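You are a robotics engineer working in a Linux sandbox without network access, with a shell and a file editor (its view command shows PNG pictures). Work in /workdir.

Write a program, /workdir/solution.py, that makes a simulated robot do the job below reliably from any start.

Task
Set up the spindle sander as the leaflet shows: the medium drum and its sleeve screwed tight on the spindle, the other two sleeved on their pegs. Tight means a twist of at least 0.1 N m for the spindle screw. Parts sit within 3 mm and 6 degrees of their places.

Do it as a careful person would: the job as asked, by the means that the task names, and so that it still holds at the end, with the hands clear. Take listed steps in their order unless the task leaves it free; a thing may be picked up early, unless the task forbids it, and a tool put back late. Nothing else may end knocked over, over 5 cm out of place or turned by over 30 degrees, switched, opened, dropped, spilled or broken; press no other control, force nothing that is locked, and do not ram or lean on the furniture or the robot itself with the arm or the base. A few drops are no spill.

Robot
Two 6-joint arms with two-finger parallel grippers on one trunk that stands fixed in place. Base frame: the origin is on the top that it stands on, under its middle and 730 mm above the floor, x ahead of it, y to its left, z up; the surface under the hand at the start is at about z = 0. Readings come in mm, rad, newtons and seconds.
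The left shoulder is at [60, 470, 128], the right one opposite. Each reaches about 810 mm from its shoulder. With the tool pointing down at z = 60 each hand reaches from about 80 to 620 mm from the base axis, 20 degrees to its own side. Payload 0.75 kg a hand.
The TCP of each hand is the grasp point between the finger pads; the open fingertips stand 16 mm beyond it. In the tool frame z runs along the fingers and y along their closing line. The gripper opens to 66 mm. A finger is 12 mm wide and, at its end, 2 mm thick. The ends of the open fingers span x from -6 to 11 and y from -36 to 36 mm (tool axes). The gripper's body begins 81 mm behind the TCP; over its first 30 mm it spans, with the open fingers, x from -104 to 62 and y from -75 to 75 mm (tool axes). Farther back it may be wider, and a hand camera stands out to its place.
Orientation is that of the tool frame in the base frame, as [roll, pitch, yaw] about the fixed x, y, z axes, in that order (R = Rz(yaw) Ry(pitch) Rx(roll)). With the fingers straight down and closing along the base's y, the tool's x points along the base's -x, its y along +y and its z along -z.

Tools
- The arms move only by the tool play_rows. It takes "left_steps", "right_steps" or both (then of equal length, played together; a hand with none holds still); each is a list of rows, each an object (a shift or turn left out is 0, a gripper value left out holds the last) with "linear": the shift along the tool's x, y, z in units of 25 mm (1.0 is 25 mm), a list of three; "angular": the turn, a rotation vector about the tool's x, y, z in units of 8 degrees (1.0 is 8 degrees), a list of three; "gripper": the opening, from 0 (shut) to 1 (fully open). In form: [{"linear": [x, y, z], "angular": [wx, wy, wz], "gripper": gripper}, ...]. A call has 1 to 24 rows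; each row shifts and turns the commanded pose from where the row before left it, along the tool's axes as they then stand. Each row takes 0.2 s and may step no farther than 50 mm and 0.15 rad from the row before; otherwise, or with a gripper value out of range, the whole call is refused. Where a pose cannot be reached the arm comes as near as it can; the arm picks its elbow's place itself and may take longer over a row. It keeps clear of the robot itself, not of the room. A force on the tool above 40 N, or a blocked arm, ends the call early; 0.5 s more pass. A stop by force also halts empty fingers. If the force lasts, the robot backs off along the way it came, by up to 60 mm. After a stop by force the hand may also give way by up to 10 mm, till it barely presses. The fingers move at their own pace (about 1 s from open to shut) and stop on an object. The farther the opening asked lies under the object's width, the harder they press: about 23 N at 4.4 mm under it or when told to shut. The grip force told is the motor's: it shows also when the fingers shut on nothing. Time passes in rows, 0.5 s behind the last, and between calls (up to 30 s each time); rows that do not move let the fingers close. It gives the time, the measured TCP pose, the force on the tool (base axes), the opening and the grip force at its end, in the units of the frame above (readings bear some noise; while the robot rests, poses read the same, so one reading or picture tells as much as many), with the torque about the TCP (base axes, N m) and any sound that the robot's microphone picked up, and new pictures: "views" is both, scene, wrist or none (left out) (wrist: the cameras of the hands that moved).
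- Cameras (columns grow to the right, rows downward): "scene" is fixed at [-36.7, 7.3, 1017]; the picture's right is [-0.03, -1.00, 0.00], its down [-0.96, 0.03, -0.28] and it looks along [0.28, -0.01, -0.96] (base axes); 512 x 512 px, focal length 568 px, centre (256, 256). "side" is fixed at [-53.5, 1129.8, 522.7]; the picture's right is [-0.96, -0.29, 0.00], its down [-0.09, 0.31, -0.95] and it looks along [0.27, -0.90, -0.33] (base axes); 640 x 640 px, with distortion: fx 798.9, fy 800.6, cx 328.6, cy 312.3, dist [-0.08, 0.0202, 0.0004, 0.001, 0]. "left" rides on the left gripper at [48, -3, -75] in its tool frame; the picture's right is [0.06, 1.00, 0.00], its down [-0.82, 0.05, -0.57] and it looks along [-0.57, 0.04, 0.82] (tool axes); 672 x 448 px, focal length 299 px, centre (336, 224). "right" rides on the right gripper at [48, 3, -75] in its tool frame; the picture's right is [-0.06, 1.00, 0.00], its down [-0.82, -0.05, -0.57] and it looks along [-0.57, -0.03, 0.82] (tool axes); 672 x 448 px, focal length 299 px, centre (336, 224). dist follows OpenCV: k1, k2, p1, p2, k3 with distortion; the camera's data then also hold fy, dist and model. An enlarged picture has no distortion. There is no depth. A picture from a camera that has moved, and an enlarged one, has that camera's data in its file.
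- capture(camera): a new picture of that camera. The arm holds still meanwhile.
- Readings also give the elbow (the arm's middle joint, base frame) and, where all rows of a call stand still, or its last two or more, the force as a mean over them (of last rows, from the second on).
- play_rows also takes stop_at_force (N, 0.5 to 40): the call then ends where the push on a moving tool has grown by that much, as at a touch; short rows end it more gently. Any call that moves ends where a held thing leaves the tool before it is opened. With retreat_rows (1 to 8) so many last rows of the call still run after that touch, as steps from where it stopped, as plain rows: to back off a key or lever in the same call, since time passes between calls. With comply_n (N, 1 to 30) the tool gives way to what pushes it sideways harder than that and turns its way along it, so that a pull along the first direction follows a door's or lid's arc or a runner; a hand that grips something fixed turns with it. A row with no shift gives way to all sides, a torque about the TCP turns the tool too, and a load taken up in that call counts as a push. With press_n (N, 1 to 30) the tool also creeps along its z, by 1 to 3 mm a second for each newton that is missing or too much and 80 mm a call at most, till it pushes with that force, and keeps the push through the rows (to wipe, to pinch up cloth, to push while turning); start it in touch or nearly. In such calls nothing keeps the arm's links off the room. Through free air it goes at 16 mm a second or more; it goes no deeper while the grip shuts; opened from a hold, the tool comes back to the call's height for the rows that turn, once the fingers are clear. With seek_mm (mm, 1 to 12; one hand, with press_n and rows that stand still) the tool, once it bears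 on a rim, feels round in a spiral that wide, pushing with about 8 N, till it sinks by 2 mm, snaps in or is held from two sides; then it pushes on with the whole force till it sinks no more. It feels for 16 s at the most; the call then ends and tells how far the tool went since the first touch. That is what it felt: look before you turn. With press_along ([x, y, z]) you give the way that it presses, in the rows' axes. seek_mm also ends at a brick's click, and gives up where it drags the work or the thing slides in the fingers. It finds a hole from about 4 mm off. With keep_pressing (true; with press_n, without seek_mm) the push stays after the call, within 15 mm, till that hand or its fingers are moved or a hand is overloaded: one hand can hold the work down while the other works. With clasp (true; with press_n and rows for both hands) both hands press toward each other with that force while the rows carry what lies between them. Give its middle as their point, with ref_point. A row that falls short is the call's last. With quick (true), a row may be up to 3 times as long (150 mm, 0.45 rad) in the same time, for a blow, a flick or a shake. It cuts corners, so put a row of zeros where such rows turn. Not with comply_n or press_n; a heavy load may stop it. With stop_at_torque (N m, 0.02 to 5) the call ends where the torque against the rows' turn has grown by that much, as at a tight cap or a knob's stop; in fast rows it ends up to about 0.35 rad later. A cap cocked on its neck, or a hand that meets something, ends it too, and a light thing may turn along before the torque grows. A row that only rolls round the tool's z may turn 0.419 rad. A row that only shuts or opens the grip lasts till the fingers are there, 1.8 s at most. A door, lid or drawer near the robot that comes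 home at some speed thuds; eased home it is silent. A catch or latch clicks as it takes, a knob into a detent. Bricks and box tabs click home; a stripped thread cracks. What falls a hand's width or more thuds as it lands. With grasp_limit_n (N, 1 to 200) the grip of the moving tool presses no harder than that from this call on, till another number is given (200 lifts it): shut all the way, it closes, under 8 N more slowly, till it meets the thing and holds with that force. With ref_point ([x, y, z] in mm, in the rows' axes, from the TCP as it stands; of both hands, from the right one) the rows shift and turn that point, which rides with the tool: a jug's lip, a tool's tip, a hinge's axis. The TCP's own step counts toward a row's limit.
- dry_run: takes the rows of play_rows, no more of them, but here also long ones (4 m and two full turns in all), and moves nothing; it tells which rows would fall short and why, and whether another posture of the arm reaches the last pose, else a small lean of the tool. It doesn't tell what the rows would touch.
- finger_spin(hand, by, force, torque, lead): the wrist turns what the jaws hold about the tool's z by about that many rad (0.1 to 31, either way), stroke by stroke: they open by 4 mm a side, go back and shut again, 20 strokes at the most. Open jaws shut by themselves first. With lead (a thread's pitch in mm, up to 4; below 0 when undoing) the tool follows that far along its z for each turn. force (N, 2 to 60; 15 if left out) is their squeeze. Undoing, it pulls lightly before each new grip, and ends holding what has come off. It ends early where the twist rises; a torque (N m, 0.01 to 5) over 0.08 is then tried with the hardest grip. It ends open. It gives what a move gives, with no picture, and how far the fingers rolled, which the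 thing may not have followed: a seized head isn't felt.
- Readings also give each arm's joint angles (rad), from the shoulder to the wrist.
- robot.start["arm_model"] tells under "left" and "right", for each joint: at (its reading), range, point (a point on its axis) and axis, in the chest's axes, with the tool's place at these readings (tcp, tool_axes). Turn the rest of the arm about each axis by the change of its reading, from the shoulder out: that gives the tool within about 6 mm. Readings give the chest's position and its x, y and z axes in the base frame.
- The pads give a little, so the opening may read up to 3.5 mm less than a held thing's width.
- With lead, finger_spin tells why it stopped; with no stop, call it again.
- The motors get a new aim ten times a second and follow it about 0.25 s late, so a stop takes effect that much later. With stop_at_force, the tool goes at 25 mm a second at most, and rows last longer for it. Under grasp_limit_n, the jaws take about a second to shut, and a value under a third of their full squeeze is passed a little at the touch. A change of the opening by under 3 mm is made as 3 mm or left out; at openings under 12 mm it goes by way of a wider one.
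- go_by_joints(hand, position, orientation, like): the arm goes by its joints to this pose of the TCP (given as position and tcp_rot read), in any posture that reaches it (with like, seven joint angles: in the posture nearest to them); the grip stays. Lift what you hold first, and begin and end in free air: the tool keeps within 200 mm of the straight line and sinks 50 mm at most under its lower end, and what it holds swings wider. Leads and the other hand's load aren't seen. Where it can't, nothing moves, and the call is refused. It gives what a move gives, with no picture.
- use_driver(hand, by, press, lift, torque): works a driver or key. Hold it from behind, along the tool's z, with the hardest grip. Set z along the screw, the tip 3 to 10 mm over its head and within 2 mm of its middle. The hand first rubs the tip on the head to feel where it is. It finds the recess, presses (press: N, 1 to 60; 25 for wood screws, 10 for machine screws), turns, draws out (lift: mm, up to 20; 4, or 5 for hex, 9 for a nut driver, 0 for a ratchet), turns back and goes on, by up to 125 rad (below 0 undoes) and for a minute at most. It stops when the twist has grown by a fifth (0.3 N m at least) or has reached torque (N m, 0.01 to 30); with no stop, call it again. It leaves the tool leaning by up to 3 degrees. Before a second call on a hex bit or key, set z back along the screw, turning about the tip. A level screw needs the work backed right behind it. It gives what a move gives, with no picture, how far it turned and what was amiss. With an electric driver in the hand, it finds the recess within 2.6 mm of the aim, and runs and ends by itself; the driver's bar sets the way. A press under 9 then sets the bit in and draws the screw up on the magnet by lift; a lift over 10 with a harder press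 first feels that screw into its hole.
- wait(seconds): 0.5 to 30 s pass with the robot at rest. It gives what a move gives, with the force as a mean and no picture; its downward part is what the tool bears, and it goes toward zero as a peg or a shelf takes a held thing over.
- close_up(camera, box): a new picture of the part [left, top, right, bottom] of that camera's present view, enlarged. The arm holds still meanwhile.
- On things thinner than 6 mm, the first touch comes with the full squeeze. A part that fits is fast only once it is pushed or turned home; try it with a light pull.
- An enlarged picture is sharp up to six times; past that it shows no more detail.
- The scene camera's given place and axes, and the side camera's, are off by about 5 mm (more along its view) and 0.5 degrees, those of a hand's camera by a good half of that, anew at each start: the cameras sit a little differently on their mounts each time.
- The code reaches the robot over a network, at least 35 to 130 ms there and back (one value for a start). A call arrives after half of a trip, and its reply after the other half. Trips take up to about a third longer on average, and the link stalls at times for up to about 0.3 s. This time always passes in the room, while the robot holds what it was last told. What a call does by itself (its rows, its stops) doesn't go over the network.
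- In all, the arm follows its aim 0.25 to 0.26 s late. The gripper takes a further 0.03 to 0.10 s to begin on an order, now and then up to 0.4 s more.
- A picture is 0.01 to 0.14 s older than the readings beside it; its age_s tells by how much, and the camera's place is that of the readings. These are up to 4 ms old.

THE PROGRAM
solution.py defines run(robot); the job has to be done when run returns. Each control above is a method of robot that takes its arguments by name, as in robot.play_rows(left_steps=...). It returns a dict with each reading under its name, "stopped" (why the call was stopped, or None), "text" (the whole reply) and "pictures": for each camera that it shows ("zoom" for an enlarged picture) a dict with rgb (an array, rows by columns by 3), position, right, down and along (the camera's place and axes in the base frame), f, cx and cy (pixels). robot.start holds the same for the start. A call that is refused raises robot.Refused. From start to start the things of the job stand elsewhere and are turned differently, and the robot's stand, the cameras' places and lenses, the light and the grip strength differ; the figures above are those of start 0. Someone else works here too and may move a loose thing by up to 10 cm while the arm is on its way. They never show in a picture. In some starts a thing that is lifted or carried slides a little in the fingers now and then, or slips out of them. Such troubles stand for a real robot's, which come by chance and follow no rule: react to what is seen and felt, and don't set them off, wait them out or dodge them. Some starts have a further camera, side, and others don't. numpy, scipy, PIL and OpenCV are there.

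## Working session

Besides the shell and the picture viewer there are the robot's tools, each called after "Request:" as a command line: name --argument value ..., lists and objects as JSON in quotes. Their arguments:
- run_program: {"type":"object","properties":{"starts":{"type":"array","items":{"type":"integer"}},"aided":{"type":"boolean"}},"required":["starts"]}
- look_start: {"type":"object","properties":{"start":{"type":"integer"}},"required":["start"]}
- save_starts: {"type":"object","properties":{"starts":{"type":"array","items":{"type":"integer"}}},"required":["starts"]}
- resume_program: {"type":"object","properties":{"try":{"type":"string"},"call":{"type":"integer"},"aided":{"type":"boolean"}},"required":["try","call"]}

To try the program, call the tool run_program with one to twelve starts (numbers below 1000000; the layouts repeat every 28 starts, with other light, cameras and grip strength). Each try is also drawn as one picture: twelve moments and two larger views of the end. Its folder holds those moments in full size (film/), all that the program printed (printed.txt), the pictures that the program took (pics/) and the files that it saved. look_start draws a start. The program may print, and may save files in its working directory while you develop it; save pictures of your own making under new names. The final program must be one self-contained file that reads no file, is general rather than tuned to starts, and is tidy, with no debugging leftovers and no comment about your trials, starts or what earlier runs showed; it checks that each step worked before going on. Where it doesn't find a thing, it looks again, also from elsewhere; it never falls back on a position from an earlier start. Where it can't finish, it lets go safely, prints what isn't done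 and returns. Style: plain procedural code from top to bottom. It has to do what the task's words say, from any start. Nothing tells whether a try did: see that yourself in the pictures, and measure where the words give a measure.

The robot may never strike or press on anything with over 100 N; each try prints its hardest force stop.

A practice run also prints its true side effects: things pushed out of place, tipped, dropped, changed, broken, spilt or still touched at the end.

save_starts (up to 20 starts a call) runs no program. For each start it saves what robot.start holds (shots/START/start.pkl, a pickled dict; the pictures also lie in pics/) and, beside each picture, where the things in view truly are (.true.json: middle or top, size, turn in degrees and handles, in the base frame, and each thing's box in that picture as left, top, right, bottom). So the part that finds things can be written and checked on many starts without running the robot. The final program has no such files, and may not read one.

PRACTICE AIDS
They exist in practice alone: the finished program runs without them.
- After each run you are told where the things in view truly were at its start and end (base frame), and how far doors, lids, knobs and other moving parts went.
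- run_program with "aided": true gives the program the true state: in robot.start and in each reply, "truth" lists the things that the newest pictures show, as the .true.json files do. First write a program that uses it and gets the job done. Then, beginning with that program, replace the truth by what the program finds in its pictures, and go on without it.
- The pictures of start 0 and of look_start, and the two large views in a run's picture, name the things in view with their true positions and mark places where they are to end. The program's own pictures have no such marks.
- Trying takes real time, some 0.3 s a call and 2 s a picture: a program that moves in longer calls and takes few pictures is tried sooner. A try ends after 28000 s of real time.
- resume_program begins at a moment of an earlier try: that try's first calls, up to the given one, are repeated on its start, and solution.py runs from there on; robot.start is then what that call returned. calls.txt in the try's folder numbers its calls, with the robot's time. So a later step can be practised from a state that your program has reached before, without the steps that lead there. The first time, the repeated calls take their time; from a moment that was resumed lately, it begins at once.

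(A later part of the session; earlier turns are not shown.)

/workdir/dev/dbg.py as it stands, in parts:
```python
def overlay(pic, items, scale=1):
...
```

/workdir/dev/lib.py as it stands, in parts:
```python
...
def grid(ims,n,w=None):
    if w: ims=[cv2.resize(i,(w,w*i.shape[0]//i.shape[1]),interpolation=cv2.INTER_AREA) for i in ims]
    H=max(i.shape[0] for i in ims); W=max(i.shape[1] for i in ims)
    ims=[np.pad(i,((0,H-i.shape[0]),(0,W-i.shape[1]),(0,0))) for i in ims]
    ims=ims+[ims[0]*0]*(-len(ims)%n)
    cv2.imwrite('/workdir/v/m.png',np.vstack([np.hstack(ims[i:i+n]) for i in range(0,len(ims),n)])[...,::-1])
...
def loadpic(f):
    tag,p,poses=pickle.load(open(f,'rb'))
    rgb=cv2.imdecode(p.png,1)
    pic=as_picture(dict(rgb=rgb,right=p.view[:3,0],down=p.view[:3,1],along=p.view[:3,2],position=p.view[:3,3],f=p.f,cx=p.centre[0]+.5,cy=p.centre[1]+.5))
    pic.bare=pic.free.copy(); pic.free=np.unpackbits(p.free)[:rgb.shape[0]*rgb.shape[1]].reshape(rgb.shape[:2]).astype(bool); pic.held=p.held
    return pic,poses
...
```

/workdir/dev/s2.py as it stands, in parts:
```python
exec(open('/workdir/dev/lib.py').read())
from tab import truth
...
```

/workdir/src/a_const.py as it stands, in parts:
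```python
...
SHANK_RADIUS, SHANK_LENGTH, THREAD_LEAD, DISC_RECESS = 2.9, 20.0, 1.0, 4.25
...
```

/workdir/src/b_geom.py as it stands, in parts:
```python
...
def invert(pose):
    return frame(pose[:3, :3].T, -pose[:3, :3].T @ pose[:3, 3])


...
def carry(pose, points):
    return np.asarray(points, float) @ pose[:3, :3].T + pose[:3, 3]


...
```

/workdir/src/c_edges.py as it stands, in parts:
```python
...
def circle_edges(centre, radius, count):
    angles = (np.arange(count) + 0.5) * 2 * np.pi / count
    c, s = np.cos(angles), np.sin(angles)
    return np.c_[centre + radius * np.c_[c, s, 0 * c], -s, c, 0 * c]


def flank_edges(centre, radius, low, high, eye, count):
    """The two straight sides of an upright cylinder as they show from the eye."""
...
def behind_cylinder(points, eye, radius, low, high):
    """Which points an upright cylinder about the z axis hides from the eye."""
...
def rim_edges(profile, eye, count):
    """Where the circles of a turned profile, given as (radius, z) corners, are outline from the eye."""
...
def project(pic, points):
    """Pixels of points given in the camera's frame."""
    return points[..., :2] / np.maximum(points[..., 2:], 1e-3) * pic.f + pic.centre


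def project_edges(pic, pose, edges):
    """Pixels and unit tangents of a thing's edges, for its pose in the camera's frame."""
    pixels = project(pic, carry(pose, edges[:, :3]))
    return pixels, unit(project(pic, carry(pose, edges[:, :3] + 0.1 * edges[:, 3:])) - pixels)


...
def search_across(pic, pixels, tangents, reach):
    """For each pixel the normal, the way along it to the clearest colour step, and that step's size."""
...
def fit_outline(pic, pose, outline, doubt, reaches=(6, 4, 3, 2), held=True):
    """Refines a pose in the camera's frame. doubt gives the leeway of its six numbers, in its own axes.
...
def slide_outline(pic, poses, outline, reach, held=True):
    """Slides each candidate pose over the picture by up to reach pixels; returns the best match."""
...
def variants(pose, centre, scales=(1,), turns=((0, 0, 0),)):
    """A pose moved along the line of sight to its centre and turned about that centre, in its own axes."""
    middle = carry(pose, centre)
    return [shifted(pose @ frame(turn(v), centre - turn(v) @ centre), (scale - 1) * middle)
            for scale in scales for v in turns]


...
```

View /workdir/v/m.png

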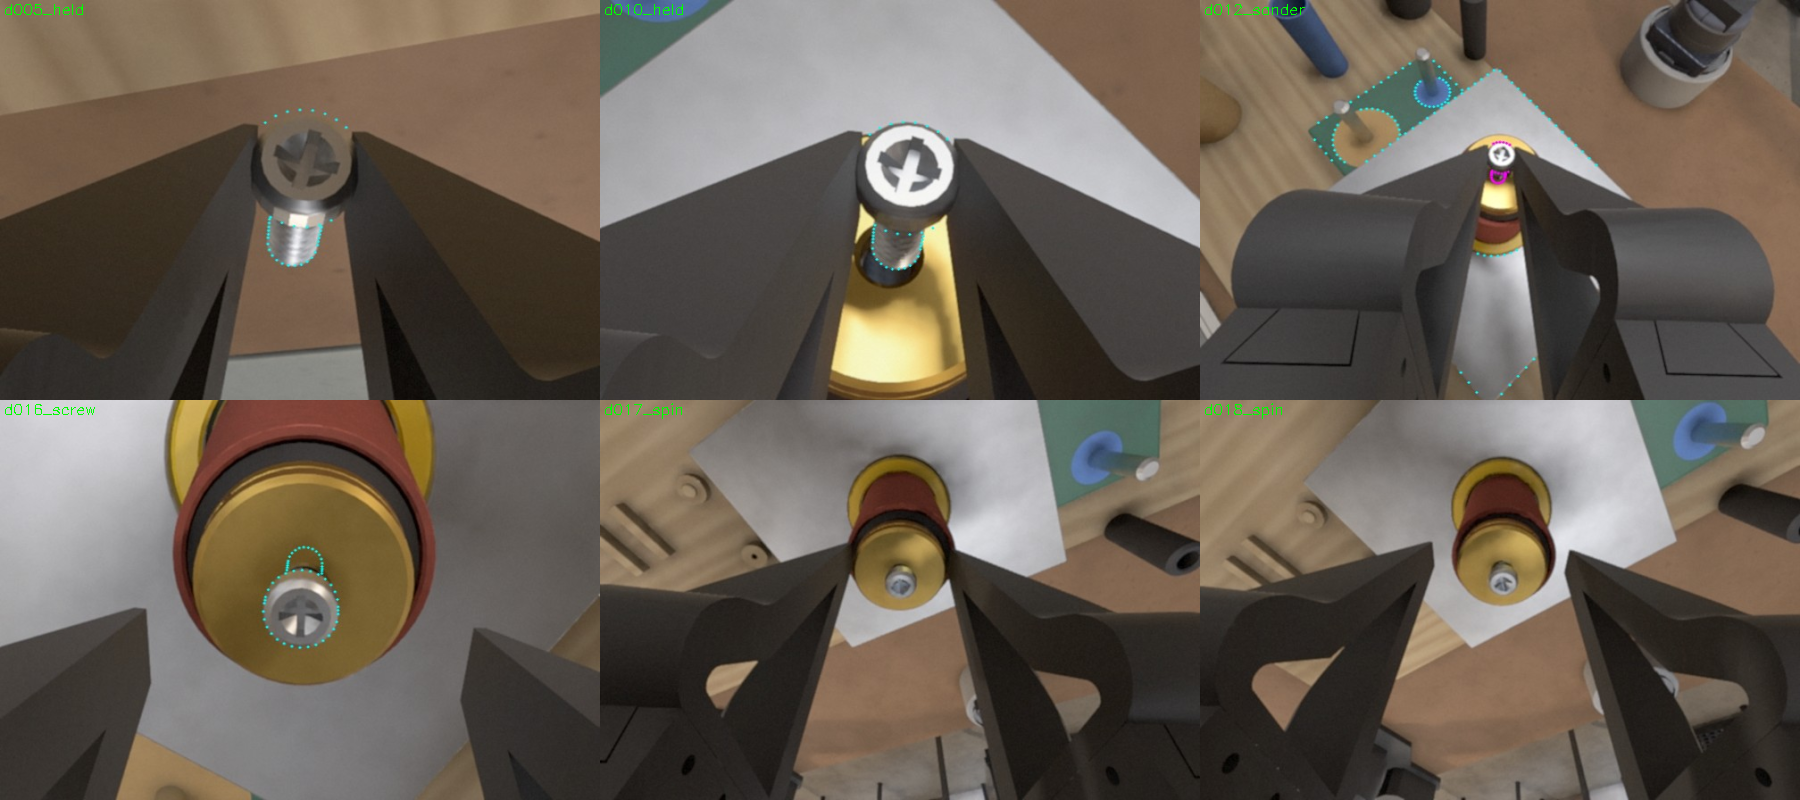

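```bash
cd /workdir
cat > dev/h4.py <<'E'
exec(open('/workdir/dev/lib.py').read())
def edges_of(P,eye):
    face,rec,ch=P
    shank = np.vstack([rim_edges([(0, 0), (2.2, 0), (SHANK_RADIUS, .7),(SHANK_RADIUS, 20)], eye, 24), flank_edges((0, 0), SHANK_RADIUS, 1, 19.5, eye, 16)])
    head=np.vstack([rim_edges([(0,20),(5.5,20),(5.5,24-ch),(face,24),(0,24)],eye,40),circle_edges([0,0,24],face,30),circle_edges([0,0,24],rec,24)])
    return np.vstack([shank[~behind_cylinder(shank[:, :3], eye, 5.7, 20,24)],head])
ims=[]
for n in (5,10,16):
    pic,poses=loadpic('runs/019_start0/d%03d.pkl'%n); pose=poses[0]; P=np.array([4.45,3.25,1.2]); pic.free=pic.bare
    pose=slide_outline(pic,variants(pose,np.zeros(3),(.97,.985,1,1.015,1.03)),lambda e:edges_of(P,e),14)
    for it in range(3):
        pose,share,_=fit_outline(pic,pose,lambda e:edges_of(P,e),[3,3,3,.01,.03,.001],(4,3,2,2))
        eye=invert(pose)[:3,3]
        for k in range(3):
            sc=[]
            ds=np.linspace(-.4,.4,17)
            for d in ds:
                Q=P.copy(); Q[k]+=d; e=edges_of(Q,eye); px,t=project_edges(pic,pose,e); nn,o,s=search_across(pic,px,t,2); sc.append((np.exp(-o**2/1.)*np.minimum(s,20)).mean())
            P[k]+=ds[np.argmax(sc)]
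    print(P,share,(invert(poses[0])@pose)[:3,3]); u=project(pic,carry(pose,[0,0,18])).astype(int)*3; ims.append(overlay(pic,[(pose,lambda e:edges_of(P,e),True)],3)[u[1]-300:u[1]+300,u[0]-250:u[0]+250])
grid(ims,3)
E
python3 dev/h4.py
```

```text
[4.45 2.9  1.3 ] 0.7521367521367521 [-1.6   0.27 -4.72]
[4.45 2.85 1.3 ] 0.8034188034188035 [-0.92  0.16 -2.84]
[4.35 2.9  1.25] 0.7068965517241379 [-0.32 -0.08 -0.15]
```

View /workdir/v/m.png

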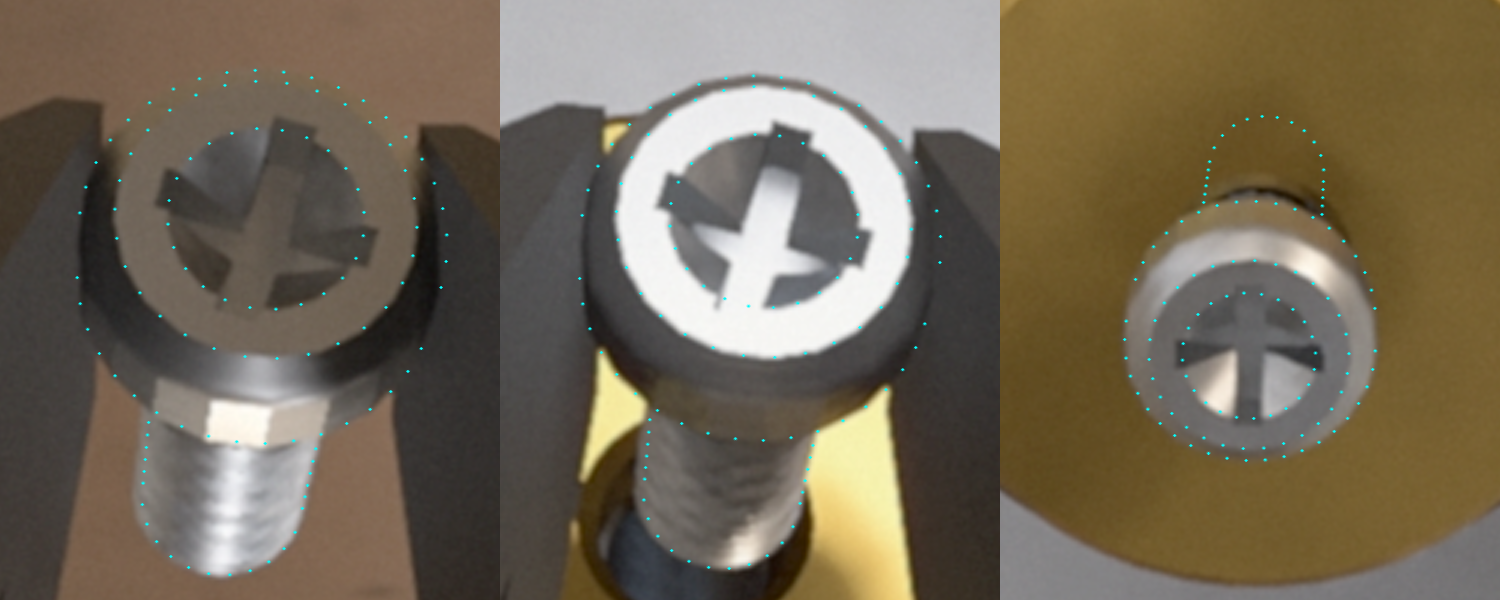

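```bash
cd /workdir && ls -la . src dev && wc -l src/*.py
```

```text
.:
total 144
drwxr-xr-x  9 agent agent  4096 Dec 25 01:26 .
drwxr-xr-x 22 root  root   4096 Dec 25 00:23 ..
-rw-r--r--  1 agent agent   472 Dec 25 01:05 build.py
-rw-r--r--  1 agent agent   723 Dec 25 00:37 chk.py
drwxr-xr-x  2 agent agent  4096 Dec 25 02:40 dev
-rw-r--r--  1 agent agent   245 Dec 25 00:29 insp.py
-rwxr-xr-x  1 agent agent   181 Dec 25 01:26 lg
-rw-r--r--  1 agent agent   649 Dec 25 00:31 m.py
-rw-r--r--  1 agent agent   382 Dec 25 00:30 mont.py
drwxr-xr-x  2 agent agent  4096 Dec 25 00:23 pics
drwxr-xr-x 30 agent agent  4096 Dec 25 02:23 runs
drwxr-xr-x 30 agent agent  4096 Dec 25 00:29 shots
-rw-r--r--  1 agent agent 75244 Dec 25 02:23 solution.py
drwxr-xr-x  2 agent agent  4096 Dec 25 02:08 src
drwxr-xr-x  3 agent agent  4096 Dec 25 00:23 start0
-rw-r--r--  1 agent agent  1344 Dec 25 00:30 tab.py
drwxr-xr-x  2 agent agent  4096 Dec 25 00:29 v

dev:
total 170436
drwxr-xr-x 2 agent agent     4096 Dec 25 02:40 .
drwxr-xr-x 9 agent agent     4096 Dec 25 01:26 ..
-rw-r--r-- 1 agent agent     1416 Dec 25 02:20 dbg.py
-rw-r--r-- 1 agent agent     1869 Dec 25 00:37 e1.py
-rw-r--r-- 1 agent agent     1552 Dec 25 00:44 e2.py
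-rw-r--r-- 1 agent agent     2333 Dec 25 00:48 e3.py
-rw-r--r-- 1 agent agent      430 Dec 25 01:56 ed.py
-rw-r--r-- 1 agent agent     4823 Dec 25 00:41 ef.py
-rw-r--r-- 1 agent agent 87188345 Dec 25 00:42 g1.pkl
-rw-r--r-- 1 agent agent      829 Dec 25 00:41 g1.py
-rw-r--r-- 1 agent agent 87188345 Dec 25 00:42 g2.pkl
-rw-r--r-- 1 agent agent     1073 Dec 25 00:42 g2.py
-rw-r--r-- 1 agent agent     1389 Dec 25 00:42 g3.py
-rw-r--r-- 1 agent agent     2601 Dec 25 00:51 g4.py
-rw-r--r-- 1 agent agent     1326 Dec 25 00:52 g5.py
-rw-r--r-- 1 agent agent     1378 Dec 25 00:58 g6.py
-rw-r--r-- 1 agent agent      526 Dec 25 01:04 g7.py
-rw-r--r-- 1 agent agent      446 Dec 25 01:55 h1.py
-rw-r--r-- 1 agent agent     1382 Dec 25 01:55 h2.py
-rw-r--r-- 1 agent agent      357 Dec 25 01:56 h3.py
-rw-r--r-- 1 agent agent     1402 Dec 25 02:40 h4.py
-rw-r--r-- 1 agent agent     2855 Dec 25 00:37 k.py
-rw-r--r-- 1 agent agent     1414 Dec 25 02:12 lib.py
-rw-r--r-- 1 agent agent       49 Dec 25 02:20 res.py
-rw-r--r-- 1 agent agent     1080 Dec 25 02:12 s1.py
-rw-r--r-- 1 agent agent     1974 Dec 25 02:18 s2.py
-rw-r--r-- 1 agent agent      756 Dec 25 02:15 s3.py
-rw-r--r-- 1 agent agent      883 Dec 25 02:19 s4.py
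-rw-r--r-- 1 agent agent     1459 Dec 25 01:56 tr.py
-rw-r--r-- 1 agent agent     1058 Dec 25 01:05 x1.py
-rw-r--r-- 1 agent agent     1741 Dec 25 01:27 x2.py
-rw-r--r-- 1 agent agent      313 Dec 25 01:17 x3.py
-rw-r--r-- 1 agent agent     1907 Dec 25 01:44 x4.py
-rw-r--r-- 1 agent agent      452 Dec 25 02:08 x5.py
-rw-r--r-- 1 agent agent     1302 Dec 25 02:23 x6.py

src:
total 100
drwxr-xr-x 2 agent agent  4096 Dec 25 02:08 .
drwxr-xr-x 9 agent agent  4096 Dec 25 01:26 ..
-rw-r--r-- 1 agent agent  5472 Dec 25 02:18 a_const.py
-rw-r--r-- 1 agent agent  3044 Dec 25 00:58 b_geom.py
-rw-r--r-- 1 agent agent 15215 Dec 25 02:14 c_edges.py
-rw-r--r-- 1 agent agent  4354 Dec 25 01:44 d_arm.py
-rw-r--r-- 1 agent agent  6005 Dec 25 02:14 e_room.py
-rw-r--r-- 1 agent agent 10062 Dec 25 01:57 f_look.py
-rw-r--r-- 1 agent agent 12958 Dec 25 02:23 g_survey.py
-rw-r--r-- 1 agent agent  4990 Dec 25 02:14 h_plan.py
-rw-r--r-- 1 agent agent 10373 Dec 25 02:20 i_work.py
   92 src/a_const.py
   95 src/b_geom.py
  297 src/c_edges.py
  103 src/d_arm.py
  124 src/e_room.py
  178 src/f_look.py
  233 src/g_survey.py
  107 src/h_plan.py
  212 src/i_work.py
 1441 total
```

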